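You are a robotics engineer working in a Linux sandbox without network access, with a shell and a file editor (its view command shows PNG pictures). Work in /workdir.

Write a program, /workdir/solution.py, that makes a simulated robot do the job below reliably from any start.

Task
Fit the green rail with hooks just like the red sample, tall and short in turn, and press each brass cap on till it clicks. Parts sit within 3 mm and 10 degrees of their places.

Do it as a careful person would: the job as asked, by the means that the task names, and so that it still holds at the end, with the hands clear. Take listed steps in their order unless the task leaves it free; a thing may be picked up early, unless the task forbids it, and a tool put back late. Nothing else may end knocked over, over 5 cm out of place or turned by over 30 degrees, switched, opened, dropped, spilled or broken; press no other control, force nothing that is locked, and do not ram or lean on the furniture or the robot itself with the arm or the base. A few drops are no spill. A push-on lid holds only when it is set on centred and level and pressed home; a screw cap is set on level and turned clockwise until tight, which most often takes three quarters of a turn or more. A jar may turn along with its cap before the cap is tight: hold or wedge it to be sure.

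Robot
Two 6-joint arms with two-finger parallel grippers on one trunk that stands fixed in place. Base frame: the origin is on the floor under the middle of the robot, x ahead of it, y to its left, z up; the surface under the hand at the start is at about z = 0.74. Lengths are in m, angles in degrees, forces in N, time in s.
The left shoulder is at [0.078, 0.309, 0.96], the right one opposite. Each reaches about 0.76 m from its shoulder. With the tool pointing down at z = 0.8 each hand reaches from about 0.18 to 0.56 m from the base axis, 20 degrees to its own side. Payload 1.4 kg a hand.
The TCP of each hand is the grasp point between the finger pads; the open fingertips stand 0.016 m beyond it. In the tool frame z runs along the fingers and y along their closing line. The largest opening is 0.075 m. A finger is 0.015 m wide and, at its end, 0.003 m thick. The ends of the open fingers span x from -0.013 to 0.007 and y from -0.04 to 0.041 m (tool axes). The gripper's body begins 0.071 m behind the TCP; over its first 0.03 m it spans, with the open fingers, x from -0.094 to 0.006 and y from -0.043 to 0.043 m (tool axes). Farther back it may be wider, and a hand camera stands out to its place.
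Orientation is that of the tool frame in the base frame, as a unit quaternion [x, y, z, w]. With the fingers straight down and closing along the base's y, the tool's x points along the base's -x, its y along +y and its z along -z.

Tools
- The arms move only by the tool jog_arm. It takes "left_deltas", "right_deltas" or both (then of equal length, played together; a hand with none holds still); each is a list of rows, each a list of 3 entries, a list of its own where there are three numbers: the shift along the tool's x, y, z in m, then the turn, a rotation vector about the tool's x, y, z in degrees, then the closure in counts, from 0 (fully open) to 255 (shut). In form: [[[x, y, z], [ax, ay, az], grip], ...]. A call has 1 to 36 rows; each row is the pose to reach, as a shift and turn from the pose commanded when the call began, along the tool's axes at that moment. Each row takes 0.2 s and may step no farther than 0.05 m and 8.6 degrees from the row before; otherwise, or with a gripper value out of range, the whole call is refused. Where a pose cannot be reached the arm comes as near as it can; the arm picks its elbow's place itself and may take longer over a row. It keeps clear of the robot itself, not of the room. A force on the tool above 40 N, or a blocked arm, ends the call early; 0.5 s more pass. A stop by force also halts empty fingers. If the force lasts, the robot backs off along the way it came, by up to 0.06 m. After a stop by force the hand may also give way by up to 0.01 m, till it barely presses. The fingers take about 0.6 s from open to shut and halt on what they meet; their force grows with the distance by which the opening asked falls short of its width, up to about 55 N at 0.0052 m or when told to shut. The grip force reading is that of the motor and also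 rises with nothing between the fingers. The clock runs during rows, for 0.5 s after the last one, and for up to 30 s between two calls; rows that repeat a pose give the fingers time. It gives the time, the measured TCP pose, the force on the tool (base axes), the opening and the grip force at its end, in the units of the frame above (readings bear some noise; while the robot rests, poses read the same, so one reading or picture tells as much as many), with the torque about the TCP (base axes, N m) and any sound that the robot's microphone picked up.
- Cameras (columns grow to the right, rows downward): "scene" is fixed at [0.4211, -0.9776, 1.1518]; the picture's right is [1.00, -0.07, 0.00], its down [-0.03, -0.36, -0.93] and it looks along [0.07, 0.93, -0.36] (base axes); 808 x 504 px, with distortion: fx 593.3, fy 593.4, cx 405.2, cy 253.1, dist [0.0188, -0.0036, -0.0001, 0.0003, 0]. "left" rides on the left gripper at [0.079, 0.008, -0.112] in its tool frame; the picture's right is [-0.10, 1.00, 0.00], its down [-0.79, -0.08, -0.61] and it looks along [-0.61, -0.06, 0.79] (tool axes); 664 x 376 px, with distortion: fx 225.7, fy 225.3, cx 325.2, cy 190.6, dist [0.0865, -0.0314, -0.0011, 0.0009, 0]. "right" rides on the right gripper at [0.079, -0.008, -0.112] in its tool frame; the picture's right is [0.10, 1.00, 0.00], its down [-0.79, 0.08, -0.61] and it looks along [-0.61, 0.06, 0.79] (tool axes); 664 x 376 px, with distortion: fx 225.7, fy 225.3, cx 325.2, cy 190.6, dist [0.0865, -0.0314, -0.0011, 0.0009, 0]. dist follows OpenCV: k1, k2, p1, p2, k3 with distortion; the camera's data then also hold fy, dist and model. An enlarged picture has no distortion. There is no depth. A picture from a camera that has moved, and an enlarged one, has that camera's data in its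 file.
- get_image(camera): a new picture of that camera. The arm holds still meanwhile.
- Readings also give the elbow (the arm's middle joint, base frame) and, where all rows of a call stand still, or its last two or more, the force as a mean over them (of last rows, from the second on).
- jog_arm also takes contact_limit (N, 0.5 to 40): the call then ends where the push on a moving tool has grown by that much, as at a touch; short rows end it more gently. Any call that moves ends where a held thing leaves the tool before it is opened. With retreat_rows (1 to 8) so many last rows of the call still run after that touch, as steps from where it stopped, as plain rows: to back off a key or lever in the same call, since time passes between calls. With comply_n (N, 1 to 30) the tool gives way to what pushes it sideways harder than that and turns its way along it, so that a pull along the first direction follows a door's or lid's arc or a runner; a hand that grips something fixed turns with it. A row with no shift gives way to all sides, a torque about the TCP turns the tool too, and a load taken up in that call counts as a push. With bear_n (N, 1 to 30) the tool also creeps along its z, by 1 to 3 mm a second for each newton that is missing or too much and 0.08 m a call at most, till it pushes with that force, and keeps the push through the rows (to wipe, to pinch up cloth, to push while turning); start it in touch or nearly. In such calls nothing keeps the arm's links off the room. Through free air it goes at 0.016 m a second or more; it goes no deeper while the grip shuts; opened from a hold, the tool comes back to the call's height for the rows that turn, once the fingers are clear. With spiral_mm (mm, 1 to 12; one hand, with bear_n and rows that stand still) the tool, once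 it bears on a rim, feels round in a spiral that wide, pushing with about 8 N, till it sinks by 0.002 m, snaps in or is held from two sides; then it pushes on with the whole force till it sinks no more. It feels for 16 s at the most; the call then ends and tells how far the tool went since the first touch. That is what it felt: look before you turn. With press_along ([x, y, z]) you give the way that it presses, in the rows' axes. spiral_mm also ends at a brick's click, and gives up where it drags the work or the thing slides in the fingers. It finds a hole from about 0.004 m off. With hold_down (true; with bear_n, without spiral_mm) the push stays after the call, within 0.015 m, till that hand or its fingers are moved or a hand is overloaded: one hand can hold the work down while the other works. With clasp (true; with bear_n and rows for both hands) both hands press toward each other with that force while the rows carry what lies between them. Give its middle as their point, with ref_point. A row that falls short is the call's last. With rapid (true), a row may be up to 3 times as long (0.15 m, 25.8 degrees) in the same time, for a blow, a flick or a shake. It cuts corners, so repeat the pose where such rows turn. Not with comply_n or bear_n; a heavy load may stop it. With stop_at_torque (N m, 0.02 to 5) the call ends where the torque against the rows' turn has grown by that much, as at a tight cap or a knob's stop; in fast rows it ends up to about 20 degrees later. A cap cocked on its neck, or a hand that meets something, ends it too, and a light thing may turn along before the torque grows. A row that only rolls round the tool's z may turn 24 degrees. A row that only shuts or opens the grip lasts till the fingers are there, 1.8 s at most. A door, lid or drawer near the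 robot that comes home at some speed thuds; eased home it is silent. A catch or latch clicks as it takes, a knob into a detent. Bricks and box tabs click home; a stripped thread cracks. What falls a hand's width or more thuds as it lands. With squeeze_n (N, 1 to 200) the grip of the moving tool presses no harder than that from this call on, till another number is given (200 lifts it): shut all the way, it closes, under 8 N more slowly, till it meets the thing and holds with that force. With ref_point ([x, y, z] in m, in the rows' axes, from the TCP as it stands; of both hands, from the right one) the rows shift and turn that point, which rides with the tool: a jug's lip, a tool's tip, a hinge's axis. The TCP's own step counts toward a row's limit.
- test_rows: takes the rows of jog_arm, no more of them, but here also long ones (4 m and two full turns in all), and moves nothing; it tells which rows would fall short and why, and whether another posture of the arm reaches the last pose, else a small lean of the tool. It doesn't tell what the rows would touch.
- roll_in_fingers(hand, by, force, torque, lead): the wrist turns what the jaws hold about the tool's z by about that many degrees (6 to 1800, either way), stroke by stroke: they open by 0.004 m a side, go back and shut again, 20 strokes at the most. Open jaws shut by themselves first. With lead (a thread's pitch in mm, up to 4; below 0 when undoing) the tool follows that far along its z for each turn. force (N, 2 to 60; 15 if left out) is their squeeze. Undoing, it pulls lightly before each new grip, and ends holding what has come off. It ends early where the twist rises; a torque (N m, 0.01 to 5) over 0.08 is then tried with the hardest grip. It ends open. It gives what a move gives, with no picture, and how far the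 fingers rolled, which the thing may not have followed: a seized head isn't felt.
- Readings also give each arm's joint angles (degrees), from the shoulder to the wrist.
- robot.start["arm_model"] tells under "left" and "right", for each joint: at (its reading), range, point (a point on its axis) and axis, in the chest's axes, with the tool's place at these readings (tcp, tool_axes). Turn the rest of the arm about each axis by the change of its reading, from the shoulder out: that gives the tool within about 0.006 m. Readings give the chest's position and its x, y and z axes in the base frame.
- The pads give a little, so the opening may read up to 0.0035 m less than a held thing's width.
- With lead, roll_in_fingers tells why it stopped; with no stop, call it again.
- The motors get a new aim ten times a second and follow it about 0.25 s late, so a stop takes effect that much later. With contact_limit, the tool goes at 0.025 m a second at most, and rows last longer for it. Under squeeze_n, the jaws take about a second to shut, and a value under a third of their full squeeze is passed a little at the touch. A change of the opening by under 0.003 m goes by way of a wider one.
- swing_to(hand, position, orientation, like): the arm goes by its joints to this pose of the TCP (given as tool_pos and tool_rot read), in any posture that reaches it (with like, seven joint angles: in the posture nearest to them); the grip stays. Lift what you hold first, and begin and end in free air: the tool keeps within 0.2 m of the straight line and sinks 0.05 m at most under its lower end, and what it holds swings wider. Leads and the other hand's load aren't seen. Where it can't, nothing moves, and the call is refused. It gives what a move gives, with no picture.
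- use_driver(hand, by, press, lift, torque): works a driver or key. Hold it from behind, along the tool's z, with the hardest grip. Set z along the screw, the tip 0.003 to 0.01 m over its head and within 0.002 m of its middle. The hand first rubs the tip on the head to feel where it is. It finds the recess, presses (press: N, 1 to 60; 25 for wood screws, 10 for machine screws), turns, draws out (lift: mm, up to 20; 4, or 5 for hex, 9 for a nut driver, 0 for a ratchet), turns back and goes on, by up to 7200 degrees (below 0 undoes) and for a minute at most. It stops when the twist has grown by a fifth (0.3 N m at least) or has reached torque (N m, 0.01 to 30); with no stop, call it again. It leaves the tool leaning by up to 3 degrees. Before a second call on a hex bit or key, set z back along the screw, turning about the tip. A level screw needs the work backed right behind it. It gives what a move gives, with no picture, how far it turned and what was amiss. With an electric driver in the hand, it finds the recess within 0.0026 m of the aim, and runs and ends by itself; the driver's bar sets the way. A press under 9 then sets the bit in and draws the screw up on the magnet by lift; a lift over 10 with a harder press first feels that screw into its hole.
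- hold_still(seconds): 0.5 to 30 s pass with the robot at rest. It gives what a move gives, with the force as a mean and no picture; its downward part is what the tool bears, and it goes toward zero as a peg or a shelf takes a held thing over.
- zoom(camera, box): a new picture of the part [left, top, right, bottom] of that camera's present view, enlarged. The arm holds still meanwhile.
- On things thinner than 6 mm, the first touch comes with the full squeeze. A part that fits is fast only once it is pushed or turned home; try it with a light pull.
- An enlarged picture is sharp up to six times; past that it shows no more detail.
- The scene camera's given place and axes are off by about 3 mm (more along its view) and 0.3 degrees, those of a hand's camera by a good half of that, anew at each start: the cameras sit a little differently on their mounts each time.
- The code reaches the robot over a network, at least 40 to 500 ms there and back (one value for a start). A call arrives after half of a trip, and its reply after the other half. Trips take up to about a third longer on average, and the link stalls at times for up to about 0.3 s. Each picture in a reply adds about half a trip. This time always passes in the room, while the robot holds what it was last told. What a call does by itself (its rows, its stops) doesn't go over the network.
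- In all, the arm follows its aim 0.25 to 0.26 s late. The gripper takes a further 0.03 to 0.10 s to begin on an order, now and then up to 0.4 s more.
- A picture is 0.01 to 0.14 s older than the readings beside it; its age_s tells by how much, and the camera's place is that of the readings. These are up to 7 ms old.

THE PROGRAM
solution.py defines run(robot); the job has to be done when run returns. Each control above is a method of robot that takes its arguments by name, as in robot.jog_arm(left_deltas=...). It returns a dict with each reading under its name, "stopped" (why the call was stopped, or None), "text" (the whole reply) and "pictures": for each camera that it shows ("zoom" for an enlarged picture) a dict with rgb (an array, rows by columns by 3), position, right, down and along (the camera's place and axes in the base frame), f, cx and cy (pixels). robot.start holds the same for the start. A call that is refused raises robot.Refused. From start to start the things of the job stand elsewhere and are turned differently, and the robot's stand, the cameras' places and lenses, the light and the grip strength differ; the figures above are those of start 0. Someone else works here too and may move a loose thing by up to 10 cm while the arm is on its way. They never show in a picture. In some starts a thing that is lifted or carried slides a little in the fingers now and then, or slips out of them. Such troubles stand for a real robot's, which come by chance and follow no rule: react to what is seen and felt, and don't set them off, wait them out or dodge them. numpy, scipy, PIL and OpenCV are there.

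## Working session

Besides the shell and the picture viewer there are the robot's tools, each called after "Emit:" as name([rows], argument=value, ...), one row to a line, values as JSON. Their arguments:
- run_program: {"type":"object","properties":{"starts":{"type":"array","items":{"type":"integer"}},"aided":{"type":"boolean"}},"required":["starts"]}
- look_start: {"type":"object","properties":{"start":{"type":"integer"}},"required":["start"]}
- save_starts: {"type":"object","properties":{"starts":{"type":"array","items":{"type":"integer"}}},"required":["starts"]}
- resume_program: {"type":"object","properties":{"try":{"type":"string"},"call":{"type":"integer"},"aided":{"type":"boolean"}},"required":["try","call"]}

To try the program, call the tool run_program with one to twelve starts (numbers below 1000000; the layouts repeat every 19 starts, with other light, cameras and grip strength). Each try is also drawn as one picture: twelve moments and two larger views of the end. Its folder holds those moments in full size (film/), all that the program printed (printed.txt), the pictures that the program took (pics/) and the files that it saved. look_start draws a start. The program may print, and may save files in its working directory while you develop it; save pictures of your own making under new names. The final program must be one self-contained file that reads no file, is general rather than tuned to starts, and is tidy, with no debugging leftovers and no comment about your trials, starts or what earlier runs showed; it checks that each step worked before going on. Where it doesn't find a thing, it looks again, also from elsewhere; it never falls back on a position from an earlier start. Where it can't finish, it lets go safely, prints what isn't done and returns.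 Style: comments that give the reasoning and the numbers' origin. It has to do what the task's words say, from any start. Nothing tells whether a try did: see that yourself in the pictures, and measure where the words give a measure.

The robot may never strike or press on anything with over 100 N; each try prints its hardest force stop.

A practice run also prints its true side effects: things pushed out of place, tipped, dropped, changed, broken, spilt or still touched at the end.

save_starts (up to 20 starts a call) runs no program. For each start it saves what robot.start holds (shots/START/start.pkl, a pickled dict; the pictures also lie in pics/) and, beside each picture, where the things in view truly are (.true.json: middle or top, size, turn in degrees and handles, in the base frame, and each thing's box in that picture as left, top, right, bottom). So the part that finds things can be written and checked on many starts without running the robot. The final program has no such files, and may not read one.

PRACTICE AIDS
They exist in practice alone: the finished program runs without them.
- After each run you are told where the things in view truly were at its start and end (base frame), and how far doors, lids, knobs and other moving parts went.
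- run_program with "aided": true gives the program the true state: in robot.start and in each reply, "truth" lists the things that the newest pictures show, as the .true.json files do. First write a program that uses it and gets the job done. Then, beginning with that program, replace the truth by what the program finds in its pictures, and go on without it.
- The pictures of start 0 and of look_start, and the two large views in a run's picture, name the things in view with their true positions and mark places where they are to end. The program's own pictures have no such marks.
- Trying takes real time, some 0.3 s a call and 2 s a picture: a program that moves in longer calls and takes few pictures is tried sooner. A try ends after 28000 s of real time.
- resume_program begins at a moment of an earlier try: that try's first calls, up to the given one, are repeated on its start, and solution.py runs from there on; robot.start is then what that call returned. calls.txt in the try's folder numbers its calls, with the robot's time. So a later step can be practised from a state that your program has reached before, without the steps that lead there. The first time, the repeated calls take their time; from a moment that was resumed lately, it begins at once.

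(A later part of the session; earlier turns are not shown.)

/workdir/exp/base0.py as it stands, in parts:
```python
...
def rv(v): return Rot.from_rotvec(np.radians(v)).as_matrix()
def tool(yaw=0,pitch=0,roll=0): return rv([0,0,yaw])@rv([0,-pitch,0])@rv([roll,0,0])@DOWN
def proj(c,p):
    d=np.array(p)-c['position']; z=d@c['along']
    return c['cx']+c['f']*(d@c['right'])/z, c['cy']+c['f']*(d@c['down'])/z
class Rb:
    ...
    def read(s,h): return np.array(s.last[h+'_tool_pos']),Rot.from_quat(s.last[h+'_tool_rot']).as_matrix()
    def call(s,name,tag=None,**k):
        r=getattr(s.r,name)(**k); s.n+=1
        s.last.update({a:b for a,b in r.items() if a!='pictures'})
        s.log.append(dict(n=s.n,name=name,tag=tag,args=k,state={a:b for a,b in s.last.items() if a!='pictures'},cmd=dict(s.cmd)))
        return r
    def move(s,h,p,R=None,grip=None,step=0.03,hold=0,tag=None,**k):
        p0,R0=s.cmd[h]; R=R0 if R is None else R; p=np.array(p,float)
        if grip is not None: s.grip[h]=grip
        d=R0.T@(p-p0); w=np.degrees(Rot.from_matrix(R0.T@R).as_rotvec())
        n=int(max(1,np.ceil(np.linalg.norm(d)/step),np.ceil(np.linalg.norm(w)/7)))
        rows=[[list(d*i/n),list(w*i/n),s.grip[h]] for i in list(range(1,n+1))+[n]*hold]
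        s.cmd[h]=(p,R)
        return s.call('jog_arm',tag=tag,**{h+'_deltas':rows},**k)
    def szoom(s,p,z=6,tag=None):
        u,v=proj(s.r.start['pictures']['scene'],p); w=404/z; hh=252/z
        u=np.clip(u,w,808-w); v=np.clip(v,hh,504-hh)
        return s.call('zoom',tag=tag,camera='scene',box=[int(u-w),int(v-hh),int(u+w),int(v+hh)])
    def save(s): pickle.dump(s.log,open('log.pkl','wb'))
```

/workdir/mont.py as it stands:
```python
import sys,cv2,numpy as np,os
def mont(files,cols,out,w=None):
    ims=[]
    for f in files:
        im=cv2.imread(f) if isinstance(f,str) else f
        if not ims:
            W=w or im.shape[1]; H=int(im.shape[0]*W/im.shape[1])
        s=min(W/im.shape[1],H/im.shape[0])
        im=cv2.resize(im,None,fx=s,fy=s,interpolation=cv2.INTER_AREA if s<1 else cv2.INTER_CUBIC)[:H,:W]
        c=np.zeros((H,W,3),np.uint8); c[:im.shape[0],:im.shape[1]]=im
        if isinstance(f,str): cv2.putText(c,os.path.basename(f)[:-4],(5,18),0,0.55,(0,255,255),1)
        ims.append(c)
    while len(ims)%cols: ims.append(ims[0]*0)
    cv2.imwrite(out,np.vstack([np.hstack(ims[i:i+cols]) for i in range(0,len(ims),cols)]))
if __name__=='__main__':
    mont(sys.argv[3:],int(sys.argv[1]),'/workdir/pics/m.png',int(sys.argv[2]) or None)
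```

```bash
cd /workdir; d=$(ls -d runs/* | tail -1); ls $d; cat $d/printed.txt; python3 mont.py 4 480 $(ls $d/pics/*zoom.png | head -24)
```

```text
calls.txt
film
film.png
log.pkl
pics
printed.txt
solution.py
1 [0.42, -0.15, 0.9] 0 0 0 err [ 0.3  1.3 -0.8] [0.   0.   0.34] [20.5, 37.6, 0.0, 72.9, 69.4, 90.0, 20.2] [-2.12, -1.42, -0.57] None
4 [0.44, -0.15, 0.85] 0 0 0 err [-0.2  0.6 -0.7] [0.   0.11 0.  ] [19.5, 44.4, 0.0, 72.9, 62.8, 90.0, 19.5] [-2.33, -1.06, -0.1] None
7 [0.44, -0.15, 0.82] 0 15 0 err [-0.5 -1.  -0.6] [-0.13  0.3   0.1 ] [21.5, 33.8, 0.0, 97.4, 35.1, 95.4, 20.8] [1.65, 0.76, -0.49] None
10 [0.45, -0.24, 0.81] 0 15 0 err [-1.3 -0.8  0.1] [-0.3   0.3  -0.39] [8.8, 31.8, 0.0, 103.1, 30.6, 92.6, 8.8] [2.58, 0.22, -0.68] None
13 [0.45, -0.24, 0.81] 0 0 0 err [-0.8  0.1  1.1] [-0.34 -0.11 -0.11] [8.0, 44.4, 0.0, 82.1, 53.5, 90.4, 8.1] [-1.5, 0.19, 0.42] None
16 [0.45, -0.24, 0.83] 0 30 0 err [-0.9  0.1 -1.2] [0.08 0.34 0.14] [9.8, 19.9, 0.0, 120.0, 10.8, 94.8, 8.5] [1.53, 0.22, -0.68] None
19 [0.45, -0.24, 0.86] 45 0 0 err [-0.6  0.6  0.7] [ 0.    0.   -0.44] [12.3, 39.2, 0.0, 79.2, 61.7, 90.0, -32.4] [-2.57, -0.79, -0.05] None
22 [0.45, -0.24, 0.86] 90 0 0 err [-1.3 -0.9 -0.8] [-0.08  0.4  -0.4 ] [14.8, 33.4, 0.0, 89.2, 57.8, 90.0, -74.7] [2.59, 0.46, -0.35] None
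25 [0.45, -0.24, 0.86] 0 0 0 err [-0.2 -1.3 -0.5] [0.   0.11 0.11] [7.7, 40.9, 0.0, 76.5, 62.6, 90.0, 7.6] [-0.05, -0.01, -0.49] None
28 [0.45, -0.24, 0.86] -45 0 0 err [-0.8 -0.6 -1.5] [0.07 0.47 0.23] [3.9, 37.6, 0.0, 82.4, 60.5, 90.0, 48.7] [2.97, 0.42, -0.14] None
31 [0.45, -0.2, 0.86] -85 0 0 err [-1.9 -1.5 -0.8] [0.08 0.08 0.11] [7.9, 31.7, 0.0, 91.8, 56.6, 89.9, 92.8] [0.99, -0.45, -0.43] None
34 [0.45, -0.24, 0.86] 0 0 0 err [ 0.5 -0.4 -0.1] [ 0.    0.11 -0.34] [7.8, 41.1, 0.0, 76.1, 62.9, 90.0, 8.0] [0.29, -0.14, -0.08] None
37 [0.45, -0.24, 0.86] 0 10 25 err [ 0.2 -0.8 -0.5] [-0.53  0.42 -0.29] [-1.4, 32.6, 0.0, 92.8, 45.6, 65.3, -1.4] [2.48, -0.06, -0.48] None
40 [0.45, -0.24, 0.86] 0 10 -25 err [-0.4  0.7  0.1] [0.07 0.03 0.1 ] [17.8, 38.7, 0.0, 82.5, 57.4, 116.7, 19.7] [-3.0, -1.25, -0.13] None
43 [0.45, -0.06, 0.85] 0 20 0 err [-0.1 -1.9  1.8] [-0.38 -0.04  0.17] [32.6, 37.8, 0.0, 83.3, 42.0, 100.9, 30.7] [-1.1, -0.96, -0.25] None
46 [0.45, 0.02, 0.82] 0 20 0 err [ 0.1 -0.5  0. ] [-0.06 -0.04  0.34] [40.5, 51.7, 0.0, 66.0, 46.7, 102.7, 38.4] [-2.41, -2.31, -0.02] None
49 [0.44, -0.15, 0.85] 0 0 0 err [ 0.1 -1.8 -1.5] [-0.23 -0.11  0.11] [19.3, 44.3, 0.0, 73.2, 62.5, 90.2, 19.3] [1.42, -0.09, -0.08] None
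0 1 [ 1.6  1.3 -2.2] [14.4, 31.1, 0.0, 97.1, 37.4, 93.4, 14.2] [-0.6, -0.1, -0.1]
0 1 [ 2.7  0.8 -1.6] [14.3, 31.2, 0.0, 96.8, 37.5, 93.4, 14.2] [0.1, -0.2, 0.5]
0 1 [ 4.1  0.8 -0.8] [14.2, 31.3, 0.0, 96.4, 37.7, 93.4, 14.1] [-2.0, 0.0, -0.1]
0 1 [ 3.9  0.8 -0.5] [14.2, 31.3, 0.0, 96.4, 37.8, 93.4, 14.1] [-0.6, 0.2, -0.6]
0 1 [5.2 1.4 0. ] [14.3, 31.5, 0.0, 95.9, 38.0, 93.4, 14.1] [-2.4, 0.0, -1.0]
0 -1 [ 4.7  1.3 -0.4] [14.3, 31.5, 0.0, 96.0, 38.0, 93.4, 14.1] [0.6, 0.9, 0.2]
0 -1 [ 4.8  1.3 -0.3] [14.3, 31.5, 0.0, 96.0, 38.0, 93.4, 14.1] [0.6, 0.4, -0.2]
0 -1 [ 2.3  0.8 -1.2] [14.3, 31.3, 0.0, 96.5, 38.0, 93.4, 14.1] [1.7, 0.3, -0.6]
0 -1 [ 0.9  0.9 -1.8] [14.4, 31.1, 0.0, 97.0, 37.8, 93.4, 14.1] [-0.1, 0.3, -0.3]
0 -1 [-0.4  0.4 -1.4] [14.3, 30.8, 0.0, 97.4, 37.7, 93.4, 14.1] [1.1, 0.7, 0.0]
0 -1 [-2.   0.7 -2.3] [14.4, 30.6, 0.0, 97.9, 37.4, 93.5, 14.1] [2.3, 0.7, -0.3]
0 -1 [-2.7  1.1 -2.1] [14.5, 30.5, 0.0, 98.0, 37.4, 93.5, 14.1] [2.1, 0.4, 0.1]
1 1 [-3.7  0.9 -1.9] [14.5, 30.4, 0.0, 98.2, 37.4, 93.5, 14.2] [2.1, 0.8, -0.5]
1 1 [-3.4  1.6 -1.8] [14.7, 30.4, 0.0, 98.2, 37.4, 93.5, 14.3] [-0.2, 0.0, -0.3]
1 1 [-3.1  2.3 -1.2] [14.7, 30.4, 0.0, 98.1, 37.4, 93.5, 14.3] [0.2, 0.2, -0.2]
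1 1 [-1.3  3.4 -0.5] [14.8, 30.5, 0.0, 97.6, 37.5, 93.5, 14.4] [-1.6, -1.2, -0.9]
1 1 [-0.9  4.8  0.3] [14.9, 30.6, 0.0, 97.4, 37.6, 93.5, 14.5] [-1.8, -1.3, 0.5]
1 -1 [-0.8  4.3 -0.4] [14.9, 30.7, 0.0, 97.4, 37.6, 93.5, 14.5] [-0.6, -0.4, 0.6]
1 -1 [-0.7  3.9 -0.3] [14.8, 30.6, 0.0, 97.4, 37.6, 93.5, 14.5] [-0.3, -1.0, -0.3]
1 -1 [-1.6  3.5 -0.8] [14.8, 30.6, 0.0, 97.6, 37.6, 93.5, 14.5] [1.7, 0.4, 0.5]
1 -1 [-2.2  2.1 -1.5] [14.6, 30.6, 0.0, 97.8, 37.5, 93.5, 14.4] [1.7, -0.1, -0.1]
1 -1 [-1.2  1.2 -0.7] [14.5, 30.5, 0.0, 97.6, 37.5, 93.5, 14.4] [-0.5, -0.3, -0.8]
1 -1 [-1.2 -0.1 -0.6] [14.3, 30.4, 0.0, 97.8, 37.5, 93.5, 14.2] [1.4, 0.8, -0.7]
1 -1 [-0.7 -1.6 -0.9] [14.1, 30.5, 0.0, 97.8, 37.5, 93.5, 14.0] [-0.8, 0.5, -0.5]
2 1 [-1.4 -1.5 -0.2] [14.1, 30.3, 0.0, 97.9, 37.5, 93.5, 14.0] [1.1, 0.4, -1.1]
2 1 [-1.3 -1.3  0.3] [14.2, 30.3, 0.0, 97.8, 37.7, 93.5, 14.0] [-0.3, 0.1, -2.1]
2 1 [-1.9 -1.3  2.1] [14.2, 30.1, 0.0, 97.7, 38.0, 93.5, 14.0] [0.1, 0.0, -0.5]
2 1 [-1.9 -1.   2.9] [14.2, 30.0, 0.0, 97.6, 38.1, 93.5, 14.0] [-0.4, -0.5, -0.8]
2 1 [-1.6 -0.6  4.1] [14.3, 29.9, 0.0, 97.4, 38.4, 93.5, 14.0] [-0.2, -0.2, -0.5]
2 -1 [-2.5 -1.8  3.9] [14.1, 29.8, 0.0, 97.7, 38.3, 93.5, 14.0] [1.3, 1.0, 0.3]
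2 -1 [-2.9 -1.5  3.3] [14.2, 29.8, 0.0, 97.8, 38.2, 93.5, 14.0] [-1.8, -0.7, -0.3]
2 -1 [-2.5 -2.   3. ] [14.1, 29.8, 0.0, 97.9, 38.0, 93.5, 13.9] [0.2, 0.1, 0.7]
2 -1 [-2.9 -2.5  1.5] [14.1, 29.8, 0.0, 98.2, 37.6, 93.5, 13.9] [0.6, 0.8, 1.3]
2 -1 [-3.2 -2.3  0.5] [14.1, 29.9, 0.0, 98.5, 37.3, 93.5, 13.9] [0.4, 0.1, 1.2]
2 -1 [-2.9 -2.  -1.5] [14.1, 30.1, 0.0, 98.4, 37.2, 93.5, 13.9] [-1.3, -0.6, -0.4]
2 -1 [-3.4 -1.7 -2.1] [14.2, 30.1, 0.0, 98.6, 37.0, 93.5, 13.9] [0.2, 0.1, 0.4]
70.26391291618347
```

View /workdir/pics/m.png

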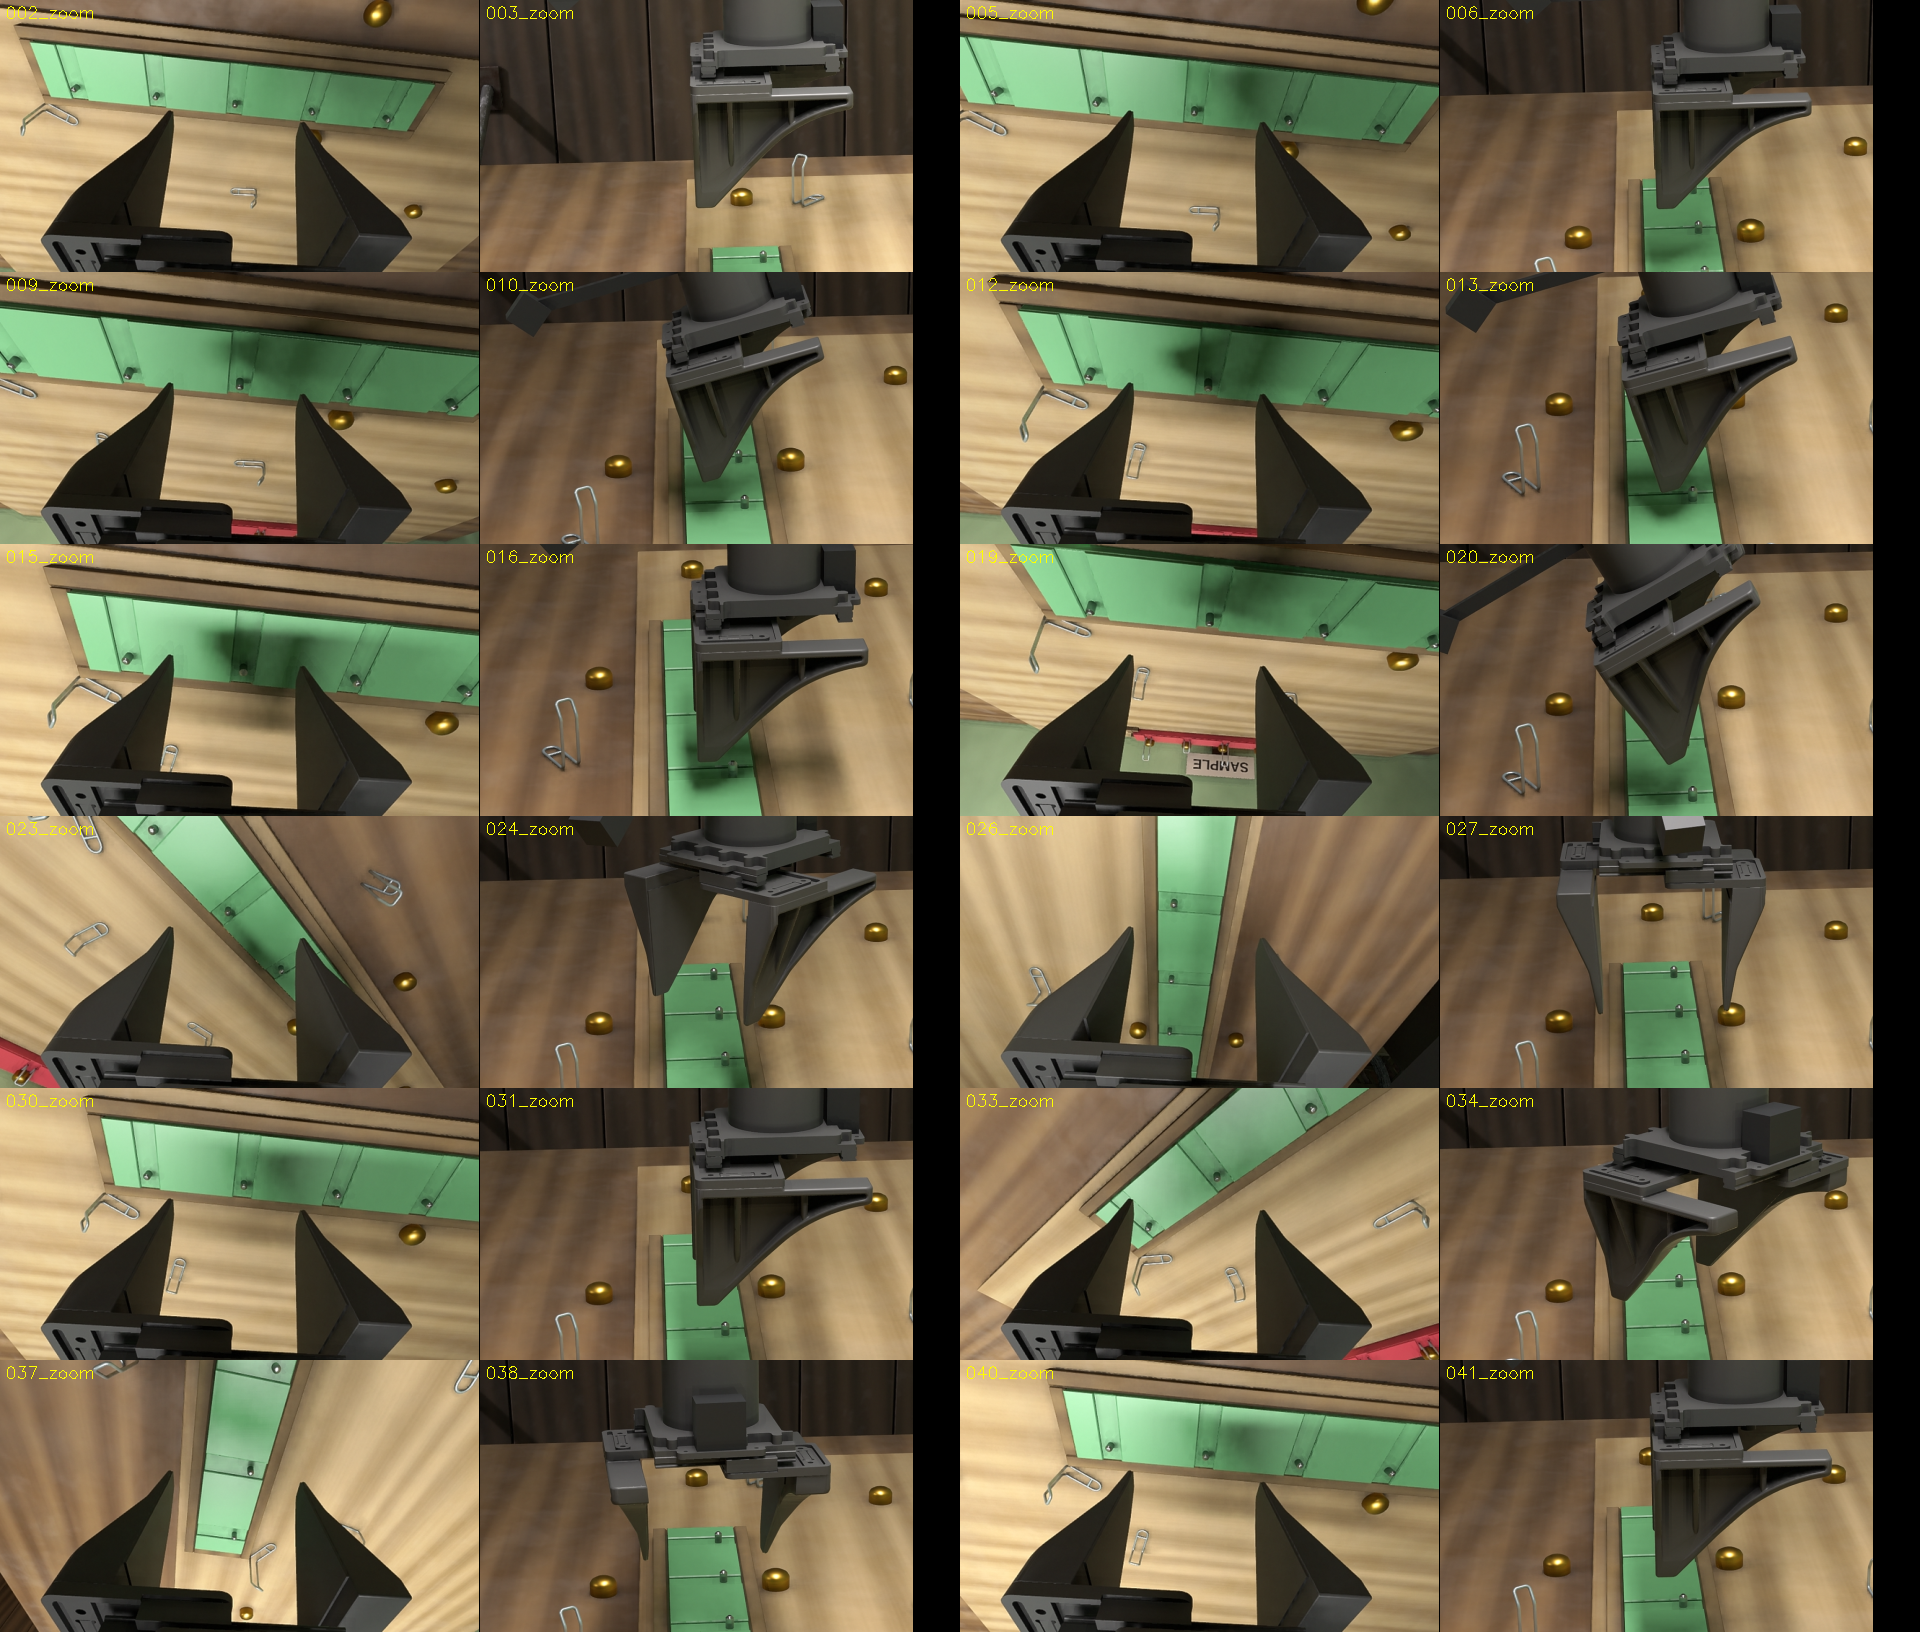

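```bash
cd /workdir; cat >> exp/base0.py <<'E'
    def hzoom(s,h,p,w=112,hh=112,tag=None):
        c=dict(s.r.start['pictures'][h]); p0=np.array(s.r.start[h+'_tool_pos']); R0=Rot.from_quat(s.r.start[h+'_tool_rot']).as_matrix()
        p1,R1=s.read(h); q=p0+R0@R1.T@(np.array(p)-p1); u,v=proj(c,q)
        u=np.clip(u,w/2,664-w/2); v=np.clip(v,hh/2,376-hh/2)
        return s.call('zoom',tag=tag,camera=h,box=[int(u-w/2),int(v-hh/2),int(u+w/2),int(v+hh/2)])
_f=open('dbg.txt','w')
def P(*a): print(*a,file=_f,flush=True)
E
cat > exp/e2.py <<'E'
def run(robot):
    b=Rb(robot); h='right'
    def look(t,y,pi,ro,off,w=130):
        R=tool(y,pi,ro); p=np.array(t)-R@np.array(off)
        p0=b.cmd[h][0].copy(); p0[2]=max(p0[2],0.86); b.move(h,p0)
        b.move(h,[p[0],p[1],max(p[2],0.86)],R)
        r=b.move(h,p,R,hold=1); P(p,b.read(h)[0],r['stopped'])
        r=b.hzoom(h,t,w,w); P(r['text'],r['pictures']['zoom']['rgb'].shape)
    look([0.372,-0.298,0.754],0,-15,0,[0.02,0,0.04]); b.szoom([0.372,-0.298,0.75],8)
    look([0.372,-0.298,0.754],0,0,0,[0.0,0,0.03])
    for y in (40,-50,100): look([0.486,-0.353,0.766],y,5,0,[0.02,0,0.05])
    for y in (0,-50,90): look([0.541,-0.04,0.777],y,15,0,[0.0,0,0.065],150)
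    look([0.572,-0.193,0.759],0,20,0,[0,0,0.035])
    look([0.46,-0.22,0.765],0,15,0,[0,0,0.035])
    look([0.46,-0.22,0.765],90,0,0,[0.01,0,0.035],170)
    look([0.46,-0.135,0.765],0,-5,0,[0.02,0,0.035],170)
    b.move(h,[0.35,-0.3,0.95],tool())
    for p in ([0.486,-0.353,0.766],[0.541,-0.04,0.777],[0.572,-0.193,0.759],[0.453,-0.22,0.765]): b.szoom(p,8)
    b.save()
E
cat exp/base0.py exp/e2.py > solution.py
```

```text
(no output)
```

Emit:
run_program(starts=[16])

```text
start 16: the program ran to its end; ended at 77 s after 54 calls; force stops 0; side effects: none; picture: runs/005_start16/film.png
truly, at the start (base frame, m): tall wire hook middle [0.523, 0.158, 0.777], turned 174.0 degrees; short wire hook middle [0.486, -0.353, 0.766], turned 130.0 degrees; tall wire hook middle [0.541, -0.04, 0.777], turned 34.0 degrees; short wire hook middle [0.628, 0.164, 0.766], turned 44.0 degrees; tall wire hook middle [0.571, 0.083, 0.777], turned -16.0 degrees; brass dome cap middle [0.459, 0.205, 0.759], turned -83.0 degrees; brass dome cap middle [0.376, 0.242, 0.747], turned -85.0 degrees; brass dome cap middle [0.378, 0.166, 0.747], turned -53.0 degrees; brass dome cap middle [0.372, -0.298, 0.747], turned -13.0 degrees; brass dome cap middle [0.572, -0.193, 0.759], turned -57.0 degrees; green rail middle [0.453, -0.05, 0.763], turned -90.0 degrees; hook rail job board middle [0.671, -0.05, 0.786], turned -90.0 degrees
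truly, at the end (base frame, m): tall wire hook middle [0.523, 0.158, 0.777], turned 174.0 degrees; short wire hook middle [0.486, -0.353, 0.766], turned 130.0 degrees; tall wire hook middle [0.541, -0.04, 0.777], turned 34.0 degrees; short wire hook middle [0.628, 0.164, 0.766], turned 44.0 degrees; tall wire hook middle [0.571, 0.083, 0.777], turned -16.0 degrees; brass dome cap middle [0.459, 0.205, 0.759], turned -83.0 degrees; brass dome cap middle [0.376, 0.242, 0.747], turned -85.0 degrees; brass dome cap middle [0.378, 0.166, 0.747], turned -53.0 degrees; brass dome cap middle [0.372, -0.298, 0.747], turned -13.0 degrees; brass dome cap middle [0.572, -0.193, 0.759], turned -57.0 degrees; green rail middle [0.453, -0.05, 0.763], turned -90.0 degrees
```

```bash
cd /workdir; d=$(ls -d runs/* | tail -1); cat $d/dbg.txt | head -20; ls $d/pics/*zoom.png | xargs -n1 basename | tr '\n' ' '; python3 mont.py 4 480 $(ls $d/pics/*zoom.png | head -13 | sed 2d)
```

```text
[ 0.40167128 -0.298       0.78746065] [ 0.4014 -0.2977  0.788 ] None
2.97 times; it has an f, cx and cy of its own (377, 664, 3)
[ 0.372 -0.298  0.784] [ 0.3712 -0.298   0.7848] None
2.93 times; it has an f, cx and cy of its own (377, 664, 3)
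[ 0.49792433 -0.3429943   0.81755285] [ 0.4973 -0.3435  0.8187] None
2.98 times; it has an f, cx and cy of its own (377, 664, 3)
[ 0.4960057  -0.36492433  0.81755285] [ 0.4953 -0.3646  0.8193] None
2.98 times; it has an f, cx and cy of its own (377, 664, 3)
[ 0.48329697 -0.33767038  0.81755285] [ 0.4823 -0.338   0.8188] None
2.98 times; it has an f, cx and cy of its own (377, 664, 3)
[ 0.52417676 -0.04        0.83978518] [ 0.5288 -0.0382  0.846 ] None
2.58 times; it has an f, cx and cy of its own (377, 664, 3)
[ 0.53018623 -0.02711265  0.83978518] [ 0.5263 -0.037   0.842 ] None
2.57 times; it has an f, cx and cy of its own (377, 664, 3)
[ 0.541      -0.05682324  0.83978518] [ 0.5356 -0.0441  0.8426] None
2.58 times; it has an f, cx and cy of its own (377, 664, 3)
[ 0.56002929 -0.193       0.79188924] [ 0.4161 -0.1631  0.7883] stopped in row 4 (right hand): the arm was blocked (hand on something outside); the commanded pose is now the measured one
2.94 times; it has an f, cx and cy of its own (377, 664, 3)
[ 0.45094133 -0.22        0.7988074 ] [ 0.3376 -0.0976  0.8011] None
2.95 times; it has an f, cx and cy of its own (377, 664, 3)
004_zoom.png 006_zoom.png 011_zoom.png 016_zoom.png 021_zoom.png 026_zoom.png 031_zoom.png 036_zoom.png 041_zoom.png 046_zoom.png 051_zoom.png 056_zoom.png 061_zoom.png 063_zoom.png 064_zoom.png 066_zoom.png 067_zoom.png 
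```

View /workdir/pics/m.png

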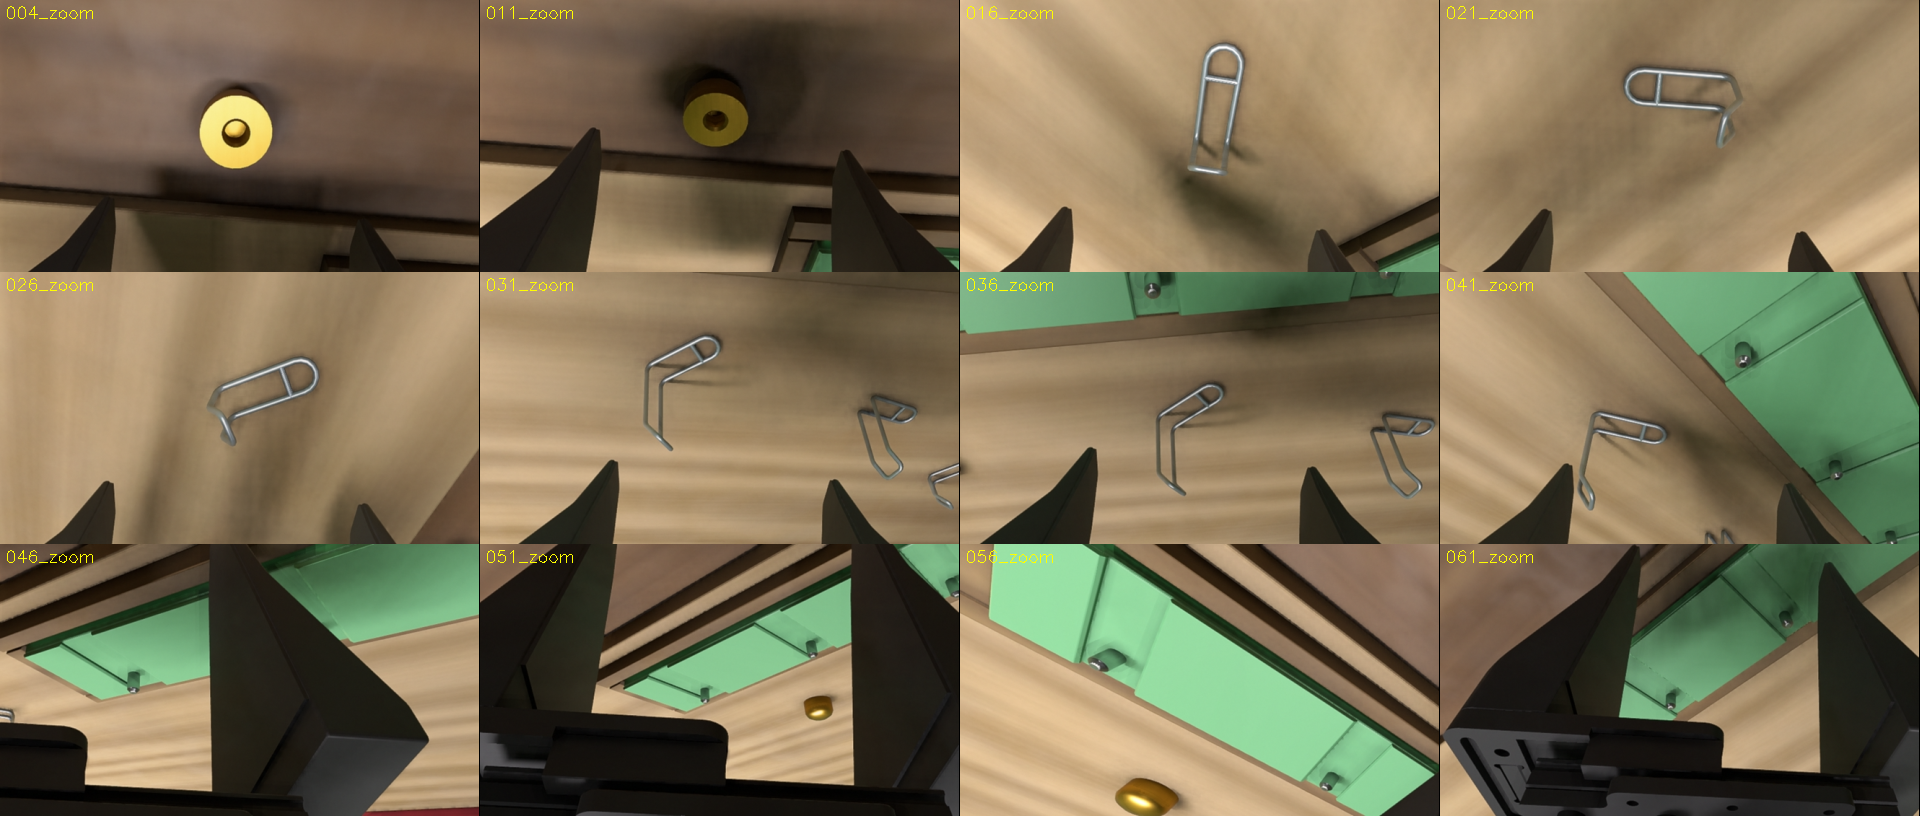

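```bash
cd /workdir; cat > exp/kin0.py <<'E'
def unit(v): return v/np.linalg.norm(v,axis=-1,keepdims=True)
class Kin:
    def __init__(s,start,h):
        m=start['arm_model'][h]; P=np.array(m['point'])+start['chest position']; A=np.array(m['axis'])
        tcp=np.array(m['tcp'])+start['chest position']; R=np.array(m['tool_axes']).T
        s.base=np.r_[P[0,:2],P[1,2]]; s.r0=np.linalg.norm(P[1]-s.base)
        s.L1=np.linalg.norm(P[3]-P[1]); s.L2=np.linalg.norm(P[4]-P[3])
        W=P[6]+A[6]*((P[5]-P[6])@A[6]); s.L3=np.linalg.norm(W-P[4]); s.w=R.T@(tcp-W)
        use=[0,1,3,4,5,6]; th=s.ik(tcp,R); n=np.array([-np.sin(th[0]),np.cos(th[0]),0])
        mine=np.array([[0,0,1],n,n,n,np.cross(R[:,2],n),R[:,2]])
        s.sign=np.sign((mine*A[use]).sum(1)); s.at=np.array(m['at'])[use]; s.th0=th
        s.lim=np.sort(th[:,None]+s.sign[:,None]*np.radians(np.array(m['range'])[use]-s.at[:,None]),1)
    def ik(s,p,R):
        W=p-R@s.w-s.base; t1=np.arctan2(W[1],W[0]); e=np.array([np.cos(t1),np.sin(t1),0]); n=np.array([-e[1],e[0],0]); z=R[:,2]
        a=unit(np.cross(z,n)); u=np.cross(n,a); t5=np.arcsin(z@n); t6=np.arctan2(np.cross(-a,R[:,0])@z,-a@R[:,0])
        Q=W-s.L3*u; r=Q@e-s.r0; D=np.hypot(r,Q[2])
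        with np.errstate(invalid='ignore'):
            t2=np.arctan2(r,Q[2])-np.arccos((s.L1**2+D*D-s.L2**2)/(2*s.L1*D)); t3=np.pi-np.arccos((s.L1**2+s.L2**2-D*D)/(2*s.L1*s.L2))
        return np.array([t1,t2,t3,np.pi-np.arctan2(u@e,-u[2])-t2-t3,t5,t6])
    def fk(s,t):
        R=Rot.from_rotvec([0,0,t[0]]).as_matrix(); p=s.base+R@[s.r0,0,0]
        for a,L in zip(t[1:4],(s.L1,s.L2,s.L3)):
            R=R@Rot.from_rotvec([0,a,0]).as_matrix(); p=p+R[:,2]*L
        R=R@Rot.from_rotvec([-t[4],0,0]).as_matrix()@Rot.from_rotvec([0,0,t[5]]).as_matrix()
        return p+R@s.w,R
    def margin(s,p,R):
        t=s.ik(np.array(p,float),R)
        return -99 if np.isnan(t).any() else np.degrees(min((t-s.lim[:,0]).min(),(s.lim[:,1]-t).min()))
E
cat exp/base0.py exp/kin0.py > /tmp/k.py; cat >> /tmp/k.py <<'E'
d=pickle.load(open('shots/0/start.pkl','rb'))
for h in('left','right'):
    k=Kin(d,h); print(k.base,k.r0,k.L1,k.L2,k.L3,k.w,k.sign); print(np.degrees(k.lim).round(1).tolist(),np.degrees(k.th0).round(1))
L=pickle.load(open('runs/004_start0/log.pkl','rb'))
for l in L[:50:6]:
    st=l['state']; p=np.array(st['right_tool_pos']); R=Rot.from_quat(st['right_tool_rot']).as_matrix()
    t=k.ik(p,R); print((k.at+k.sign*np.degrees(t-k.th0)).round(1),st['right_joint angles'],np.abs(k.fk(t)[0]-p).max().round(5),np.abs(k.fk(t)[1]-R).max().round(5))
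for pi in (0,10,20,30,40):
  print('pitch',pi)
  for x in (0.44,0.47,0.52): print(x,[round(k.margin([x,y,0.79],tool(0,pi))) for y in np.arange(-0.35,0.16,0.05)])
print([l['state']['text'] for l in pickle.load(open('runs/005_start16/log.pkl','rb')) if 'short' in l['state']['text']][:1])
E
python3 /tmp/k.py; rm -f dbg.txt
```

```text
[0.06   0.3002 0.9599] 0.0200369658381702 0.2640335963471314 0.25232274966796 0.07397686271503803 [ 4.40223239e-02 -2.57190749e-05  1.66328739e-01] [-1.  1.  1.  1.  1. -1.]
[[-173.0, 148.0], [-88.0, 118.0], [-11.7, 161.3], [-74.2, 101.8], [-88.0, 88.0], [-118.0, 118.0]] [27.4  4.8 84.4 90.5  0.5 27.2]
[ 0.06   -0.2998  0.9599] 0.019961212388028934 0.26400859834482665 0.2521953409561723 0.07407437159913154 [ 4.40169420e-02 -6.65072521e-06  1.66289241e-01] [ 1.  1.  1.  1. -1.  1.]
[[-148.0, 173.0], [-88.0, 118.0], [-11.8, 161.2], [-74.2, 101.8], [-88.0, 88.0], [-118.0, 118.0]] [13.4  9.6 78.5 91.8  0.2 13.3]
[20.5 37.6 72.8 69.5 90.  20.2] [20.5, 37.6, 0.0, 72.9, 69.4, 90.0, 20.2] 0.0 0.0
[21.5 33.7 97.4 35.1 95.4 20.7] [21.5, 33.8, 0.0, 97.4, 35.1, 95.4, 20.8] 0.0 0.0
[ 8.  44.3 82.2 53.5 90.4  8.1] [8.0, 44.4, 0.0, 82.1, 53.5, 90.4, 8.1] 0.0 0.0
[ 12.3  39.1  79.3  61.6  90.  -32.3] [12.3, 39.2, 0.0, 79.2, 61.7, 90.0, -32.4] 0.0 0.0
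[ 7.7 41.  76.4 62.7 90.   7.6] [7.7, 40.9, 0.0, 76.5, 62.6, 90.0, 7.6] 0.0 0.0
[ 7.9 31.7 91.8 56.6 89.9 92.8] [7.9, 31.7, 0.0, 91.8, 56.6, 89.9, 92.8] 0.0 0.0
[-1.4 32.6 92.8 45.5 65.3 -1.3] [-1.4, 32.6, 0.0, 92.8, 45.6, 65.3, -1.4] 0.0 0.0
[ 32.6  37.7  83.3  42.1 100.9  30.7] [32.6, 37.8, 0.0, 83.3, 42.0, 100.9, 30.7] 0.0 0.0
[19.4 44.2 73.3 62.4 90.3 19.2] [19.3, 44.3, 0.0, 73.2, 62.5, 90.2, 19.3] 0.0 0.0
pitch 0
0.44 [40, 40, 40, 38, 36, 32, 26, 16, -99, -99, -99]
0.47 [34, 35, 34, 33, 30, 25, 17, -99, -99, -99, -99]
0.52 [22, 23, 22, 19, 12, -99, -99, -99, -99, -99, -99]
pitch 10
0.44 [55, 56, 55, 54, 51, 47, 42, 35, 24, -99, -99]
0.47 [51, 52, 51, 49, 47, 43, 37, 28, -99, -99, -99]
0.52 [42, 43, 42, 40, 37, 31, 21, -99, -99, -99, -99]
pitch 20
0.44 [61, 60, 61, 64, 66, 62, 57, 51, 42, 27, -99]
0.47 [67, 68, 67, 66, 63, 59, 53, 46, 36, -99, -99]
0.52 [60, 61, 60, 59, 56, 51, 45, 35, -99, -99, -99]
pitch 30
0.44 [49, 48, 49, 52, 57, 64, 71, 65, 57, 46, -99]
0.47 [57, 56, 57, 60, 65, 72, 69, 62, 54, 41, -99]
0.52 [72, 71, 72, 75, 73, 69, 63, 55, 43, -99, -99]
pitch 40
0.44 [38, 37, 38, 42, 47, 54, 63, 61, 59, 57, 44]
0.47 [46, 45, 46, 49, 54, 61, 65, 63, 60, 58, 28]
0.52 [59, 58, 59, 62, 67, 71, 68, 65, 59, 39, -99]
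["time_s: 40.2\nleft_tool_pos: [0.256, 0.4683, 0.9693]\nleft_tool_rot: [-0.001, 1.0, 0.005, -0.001]\nleft_ft_force: [-0.2, 0.1, -0.6]\nleft_wrist_torque: [0.01, -0.02, 0.0]\nleft_opening: 0.0752\nleft_finger_force: 0.0\nleft_joint angles: [-34.8, 4.4, 0.0, 102.5, 72.9, 90.5, -34.6]\nleft_elbow: [0.0927, 0.3233, 1.224]\nright_tool_pos: [0.5274, -0.0371, 0.8656]\nright_tool_rot: [0.081, 0.987, -0.003, 0.141]\nright_ft_force: [0.0, 0.4, 1.2]\nright_wrist_torque: [0.02, -0.05, 0.03]\nright_opening: 0.0748\nright_finger_force: 0.0\nright_joint angles: [29.4, 72.2, 0.0, 15.8, 78.7, 99.2, 37.6]\nright_elbow: [0.2947, -0.1691, 1.0431]\nright hand out of reach, approached as far as the arm can: row 2 (row 2: the arm can't take that pose from this posture; short by 0.003 m and 3.0 degrees)\nright joints allow a turn about the tool's z of: [80.0, 0.0]\nchest position: [-0.0001, 0.0002, 0.9601]\nchest axes: [[1.0, 0.0, 0.0], [0.0, 1.0, 0.0], [0.0, 0.0, 1.0]]"]
```

```bash
cd /workdir; cat >> exp/kin0.py <<'E'
def jmove(b,K,h,p,R,zmin=0.0,hold=1,tag=None):
    k=K[h]; p=np.array(p,float); p0,R0=b.cmd[h]; t0=k.ik(p0,R0); t1=k.ik(p,R)
    assert k.margin(p,R)>2
    n=int(max(1,np.ceil(np.linalg.norm(p-p0)/0.03),np.ceil(np.degrees(np.abs(t1-t0)).max()/6),np.ceil(np.degrees(Rot.from_matrix(R0.T@R).magnitude())/6)))
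    path=[k.fk(t0+(t1-t0)*i/n) for i in list(range(1,n+1))+[n]*hold]
    for j in range(0,len(path),20):
        p0,R0=b.cmd[h]; part=path[j:j+20]
        rows=[[list(R0.T@(q-p0)),list(np.degrees(Rot.from_matrix(R0.T@Q).as_rotvec())),b.grip[h]] for q,Q in part]
        b.cmd[h]=part[-1]; r=b.call('jog_arm',tag=tag,**{h+'_deltas':rows})
        if r['stopped'] or 'out of reach' in r['text']: P(r['text']); b.cmd[h]=b.read(h); break
    return r
E
cat > exp/e3.py <<'E'
def run(robot):
    b=Rb(robot); K={h:Kin(robot.start,h) for h in('left','right')}
    T=robot.start['truth']; T=T['things'] if isinstance(T,dict) else T
    rail=np.array([t['centre'] for t in T if t['name']=='green rail'][0]); rng=np.random.default_rng(int(robot.start['pictures']['scene']['f']*10))
    park={'left':[0.22,0.5,0.97],'right':[0.22,-0.5,0.97]}
    for h in park: jmove(b,K,h,park[h],tool(50 if h=='left' else -50))
    b.szoom(rail,2.2,tag='rail')
    for h in park:
        n=0
        while n<16:
            R=tool(rng.uniform(-100,100) if n%2 else rng.uniform(-20,20),0,0); R=rv([rng.uniform(-20,20),rng.uniform(-30,10),0])@R
            t=rail+[0,rng.uniform(-0.17,0.17),0]; d=rng.uniform(0.26,0.32)
            p=t-R@(np.array([0.079,0,-0.112])+d*np.array([-0.36,0,0.93]))
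            if p[2]<0.86 or K[h].margin(p,R)<8 or K[h].ik(p,R)[2]<0.4: continue
            n+=1; jmove(b,K,h,p,R); b.call('zoom',tag='cal',camera=h,box=[130,20,530,247])
        if h=='right':
            t=rail+[0.005,-0.17,0]
            for y,pi in ((0,15),(70,0)):
                R=rv([0,-10,0])@tool(y,pi-10); jmove(b,K,h,t+[0,0,0.11],R); jmove(b,K,h,t-R@[0.0,0,0.06],R); b.hzoom(h,t,150,85,tag='close'); jmove(b,K,h,t+[0,0,0.11],R)
        jmove(b,K,h,park[h],tool(50 if h=='left' else -50))
    b.save()
E
cat exp/base0.py exp/kin0.py exp/e3.py > solution.py
```

```text
(no output)
```

Emit:
run_program(starts=[0,1,11,6], aided=true)

```text
start 0: the program ran to its end; ended at 136 s after 80 calls; force stops 0; side effects: none; picture: runs/006_start0/film.png
truly, at the start (base frame, m): tall wire hook middle [0.348, -0.156, 0.765], turned 30.0 degrees; short wire hook middle [0.594, -0.3, 0.766], turned 76.0 degrees; tall wire hook middle [0.511, -0.355, 0.777], turned -32.0 degrees; short wire hook middle [0.617, -0.124, 0.766], turned -176.0 degrees; tall wire hook middle [0.522, 0.206, 0.777], turned -43.0 degrees; brass dome cap middle [0.372, -0.026, 0.747], turned -95.0 degrees; brass dome cap middle [0.455, 0.208, 0.759], turned -177.0 degrees; brass dome cap middle [0.625, 0.141, 0.759], turned -8.0 degrees; brass dome cap middle [0.509, -0.051, 0.759], turned -120.0 degrees; brass dome cap middle [0.519, -0.497, 0.759], turned 110.0 degrees; green rail middle [0.453, -0.15, 0.763], turned -90.0 degrees; hook rail job board middle [0.671, -0.15, 0.786], turned -90.0 degrees
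truly, at the end (base frame, m): tall wire hook middle [0.348, -0.156, 0.765], turned 30.0 degrees; short wire hook middle [0.594, -0.3, 0.766], turned 76.0 degrees; tall wire hook middle [0.511, -0.355, 0.777], turned -32.0 degrees; short wire hook middle [0.617, -0.124, 0.766], turned -176.0 degrees; tall wire hook middle [0.522, 0.206, 0.777], turned -43.0 degrees; brass dome cap middle [0.372, -0.026, 0.747], turned -95.0 degrees; brass dome cap middle [0.455, 0.208, 0.759], turned -177.0 degrees; brass dome cap middle [0.625, 0.141, 0.759], turned -8.0 degrees; brass dome cap middle [0.509, -0.051, 0.759], turned -120.0 degrees; brass dome cap middle [0.519, -0.497, 0.759], turned 110.0 degrees

start 1: the program ran to its end; ended at 144 s after 79 calls; force stops 0; side effects: none; picture: runs/006_start1/film.png
truly, at the start (base frame, m): tall wire hook middle [0.633, 0.075, 0.777], turned 15.0 degrees; short wire hook middle [0.377, -0.144, 0.754], turned 48.0 degrees; tall wire hook middle [0.368, -0.204, 0.765], turned 58.0 degrees; short wire hook middle [0.56, 0.098, 0.766], turned 135.0 degrees; tall wire hook middle [0.465, 0.351, 0.777], turned 6.0 degrees; brass dome cap middle [0.58, -0.103, 0.759], turned 150.0 degrees; brass dome cap middle [0.407, 0.299, 0.759], turned 86.0 degrees; brass dome cap middle [0.527, 0.018, 0.759], turned 106.0 degrees; brass dome cap middle [0.59, -0.355, 0.759], turned -170.0 degrees; brass dome cap middle [0.372, -0.301, 0.747], turned 155.0 degrees; green rail middle [0.453, -0.05, 0.763], turned -90.0 degrees
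truly, at the end (base frame, m): tall wire hook middle [0.633, 0.075, 0.777], turned 15.0 degrees; short wire hook middle [0.377, -0.144, 0.754], turned 48.0 degrees; tall wire hook middle [0.368, -0.204, 0.765], turned 58.0 degrees; short wire hook middle [0.56, 0.098, 0.766], turned 135.0 degrees; tall wire hook middle [0.465, 0.351, 0.777], turned 6.0 degrees; brass dome cap middle [0.58, -0.103, 0.759], turned 150.0 degrees; brass dome cap middle [0.407, 0.299, 0.759], turned 86.0 degrees; brass dome cap middle [0.527, 0.018, 0.759], turned 106.0 degrees; brass dome cap middle [0.59, -0.355, 0.759], turned -170.0 degrees; brass dome cap middle [0.372, -0.301, 0.747], turned 155.0 degrees

start 11: the program ran to its end; ended at 125 s after 80 calls; force stops 0; side effects: none; picture: runs/006_start11/film.png
truly, at the start (base frame, m): tall wire hook middle [0.504, 0.334, 0.777], turned -79.0 degrees; short wire hook middle [0.639, -0.325, 0.766], turned 104.0 degrees; tall wire hook middle [0.475, -0.299, 0.777], turned -100.0 degrees; short wire hook middle [0.427, 0.27, 0.754], turned 34.0 degrees; tall wire hook middle [0.515, 0.386, 0.777], turned 45.0 degrees; brass dome cap middle [0.647, 0.337, 0.759], turned -145.0 degrees; brass dome cap middle [0.573, 0.143, 0.759], turned 28.0 degrees; brass dome cap middle [0.584, -0.239, 0.759], turned -118.0 degrees; brass dome cap middle [0.415, -0.183, 0.747], turned -108.0 degrees; brass dome cap middle [0.416, -0.007, 0.747], turned 35.0 degrees; green rail middle [0.503, 0.0, 0.763], turned -90.0 degrees
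truly, at the end (base frame, m): tall wire hook middle [0.504, 0.334, 0.777], turned -79.0 degrees; short wire hook middle [0.639, -0.325, 0.766], turned 104.0 degrees; tall wire hook middle [0.475, -0.299, 0.777], turned -100.0 degrees; short wire hook middle [0.427, 0.27, 0.754], turned 34.0 degrees; tall wire hook middle [0.515, 0.386, 0.777], turned 45.0 degrees; brass dome cap middle [0.573, 0.143, 0.759], turned 28.0 degrees; brass dome cap middle [0.584, -0.239, 0.759], turned -118.0 degrees; brass dome cap middle [0.415, -0.183, 0.747], turned -108.0 degrees; brass dome cap middle [0.416, -0.007, 0.747], turned 35.0 degrees

start 6: the program ran to its end; ended at 136 s after 81 calls; force stops 0; side effects: none; picture: runs/006_start6/film.png
truly, at the start (base frame, m): tall wire hook middle [0.599, 0.133, 0.777], turned 163.0 degrees; short wire hook middle [0.575, -0.148, 0.766], turned 103.0 degrees; tall wire hook middle [0.464, -0.239, 0.777], turned 28.0 degrees; short wire hook middle [0.483, 0.287, 0.766], turned -74.0 degrees; tall wire hook middle [0.536, 0.097, 0.777], turned -21.0 degrees; brass dome cap middle [0.638, 0.065, 0.759], turned 132.0 degrees; brass dome cap middle [0.367, -0.034, 0.747], turned 97.0 degrees; brass dome cap middle [0.608, 0.228, 0.759], turned 174.0 degrees; brass dome cap middle [0.505, -0.309, 0.759], turned -69.0 degrees; brass dome cap middle [0.588, 0.015, 0.759], turned 125.0 degrees; green rail middle [0.453, 0.0, 0.763], turned -90.0 degrees; hook rail job board middle [0.671, 0.0, 0.786], turned -90.0 degrees
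truly, at the end (base frame, m): tall wire hook middle [0.599, 0.133, 0.777], turned 163.0 degrees; short wire hook middle [0.575, -0.148, 0.766], turned 103.0 degrees; tall wire hook middle [0.464, -0.239, 0.777], turned 28.0 degrees; short wire hook middle [0.483, 0.287, 0.766], turned -74.0 degrees; tall wire hook middle [0.536, 0.097, 0.777], turned -21.0 degrees; brass dome cap middle [0.638, 0.065, 0.759], turned 132.0 degrees; brass dome cap middle [0.367, -0.034, 0.747], turned 97.0 degrees; brass dome cap middle [0.608, 0.228, 0.759], turned 174.0 degrees; brass dome cap middle [0.505, -0.309, 0.759], turned -69.0 degrees; brass dome cap middle [0.588, 0.015, 0.759], turned 125.0 degrees
```

```bash
cd /workdir; ls runs; cat runs/*/dbg.txt | tail -n +21 | head; cat > rl.py <<'E'
import pickle,glob,json,cv2,numpy as np
def load(d):
    L=pickle.load(open(d+'/log.pkl','rb')); F=[f for f in sorted(glob.glob(d+'/pics/*.png')) if '/000_' not in f]
    Ps=[l for l in L if l['name'] in('zoom','get_image')]; assert len(F)==len(Ps)
    for l,f in zip(Ps,F):
        l['file']=f; l['pic']=pic(f)
    return L,Ps
def pic(f):
    c={k:(np.array(v) if isinstance(v,list) else v) for k,v in json.load(open(f[:-4]+'.json')).items()}; c['rgb']=cv2.imread(f)[:,:,::-1].copy(); return c
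E
python3 -c "
import rl,glob,mont
fs=[]
for d in sorted(glob.glob('runs/*'))[-4:-2]:
    L,Ps=rl.load(d); fs+=[l['file'] for l in Ps if l['tag']=='close']
mont.mont(fs,2,'pics/m.png',960)"
```

```text
002_start0
004_start0
005_start16
006_start0
006_start1
006_start11
006_start6
[ 0.46 -0.21  0.8 ] [ 0.3531 -0.0966  0.8012] None
2.28 times; it has an f, cx and cy of its own (377, 664, 3)
[ 0.48297434 -0.135       0.7981237 ] [ 0.4216 -0.0607  0.7963] None
2.26 times; it has an f, cx and cy of its own (377, 664, 3)
```

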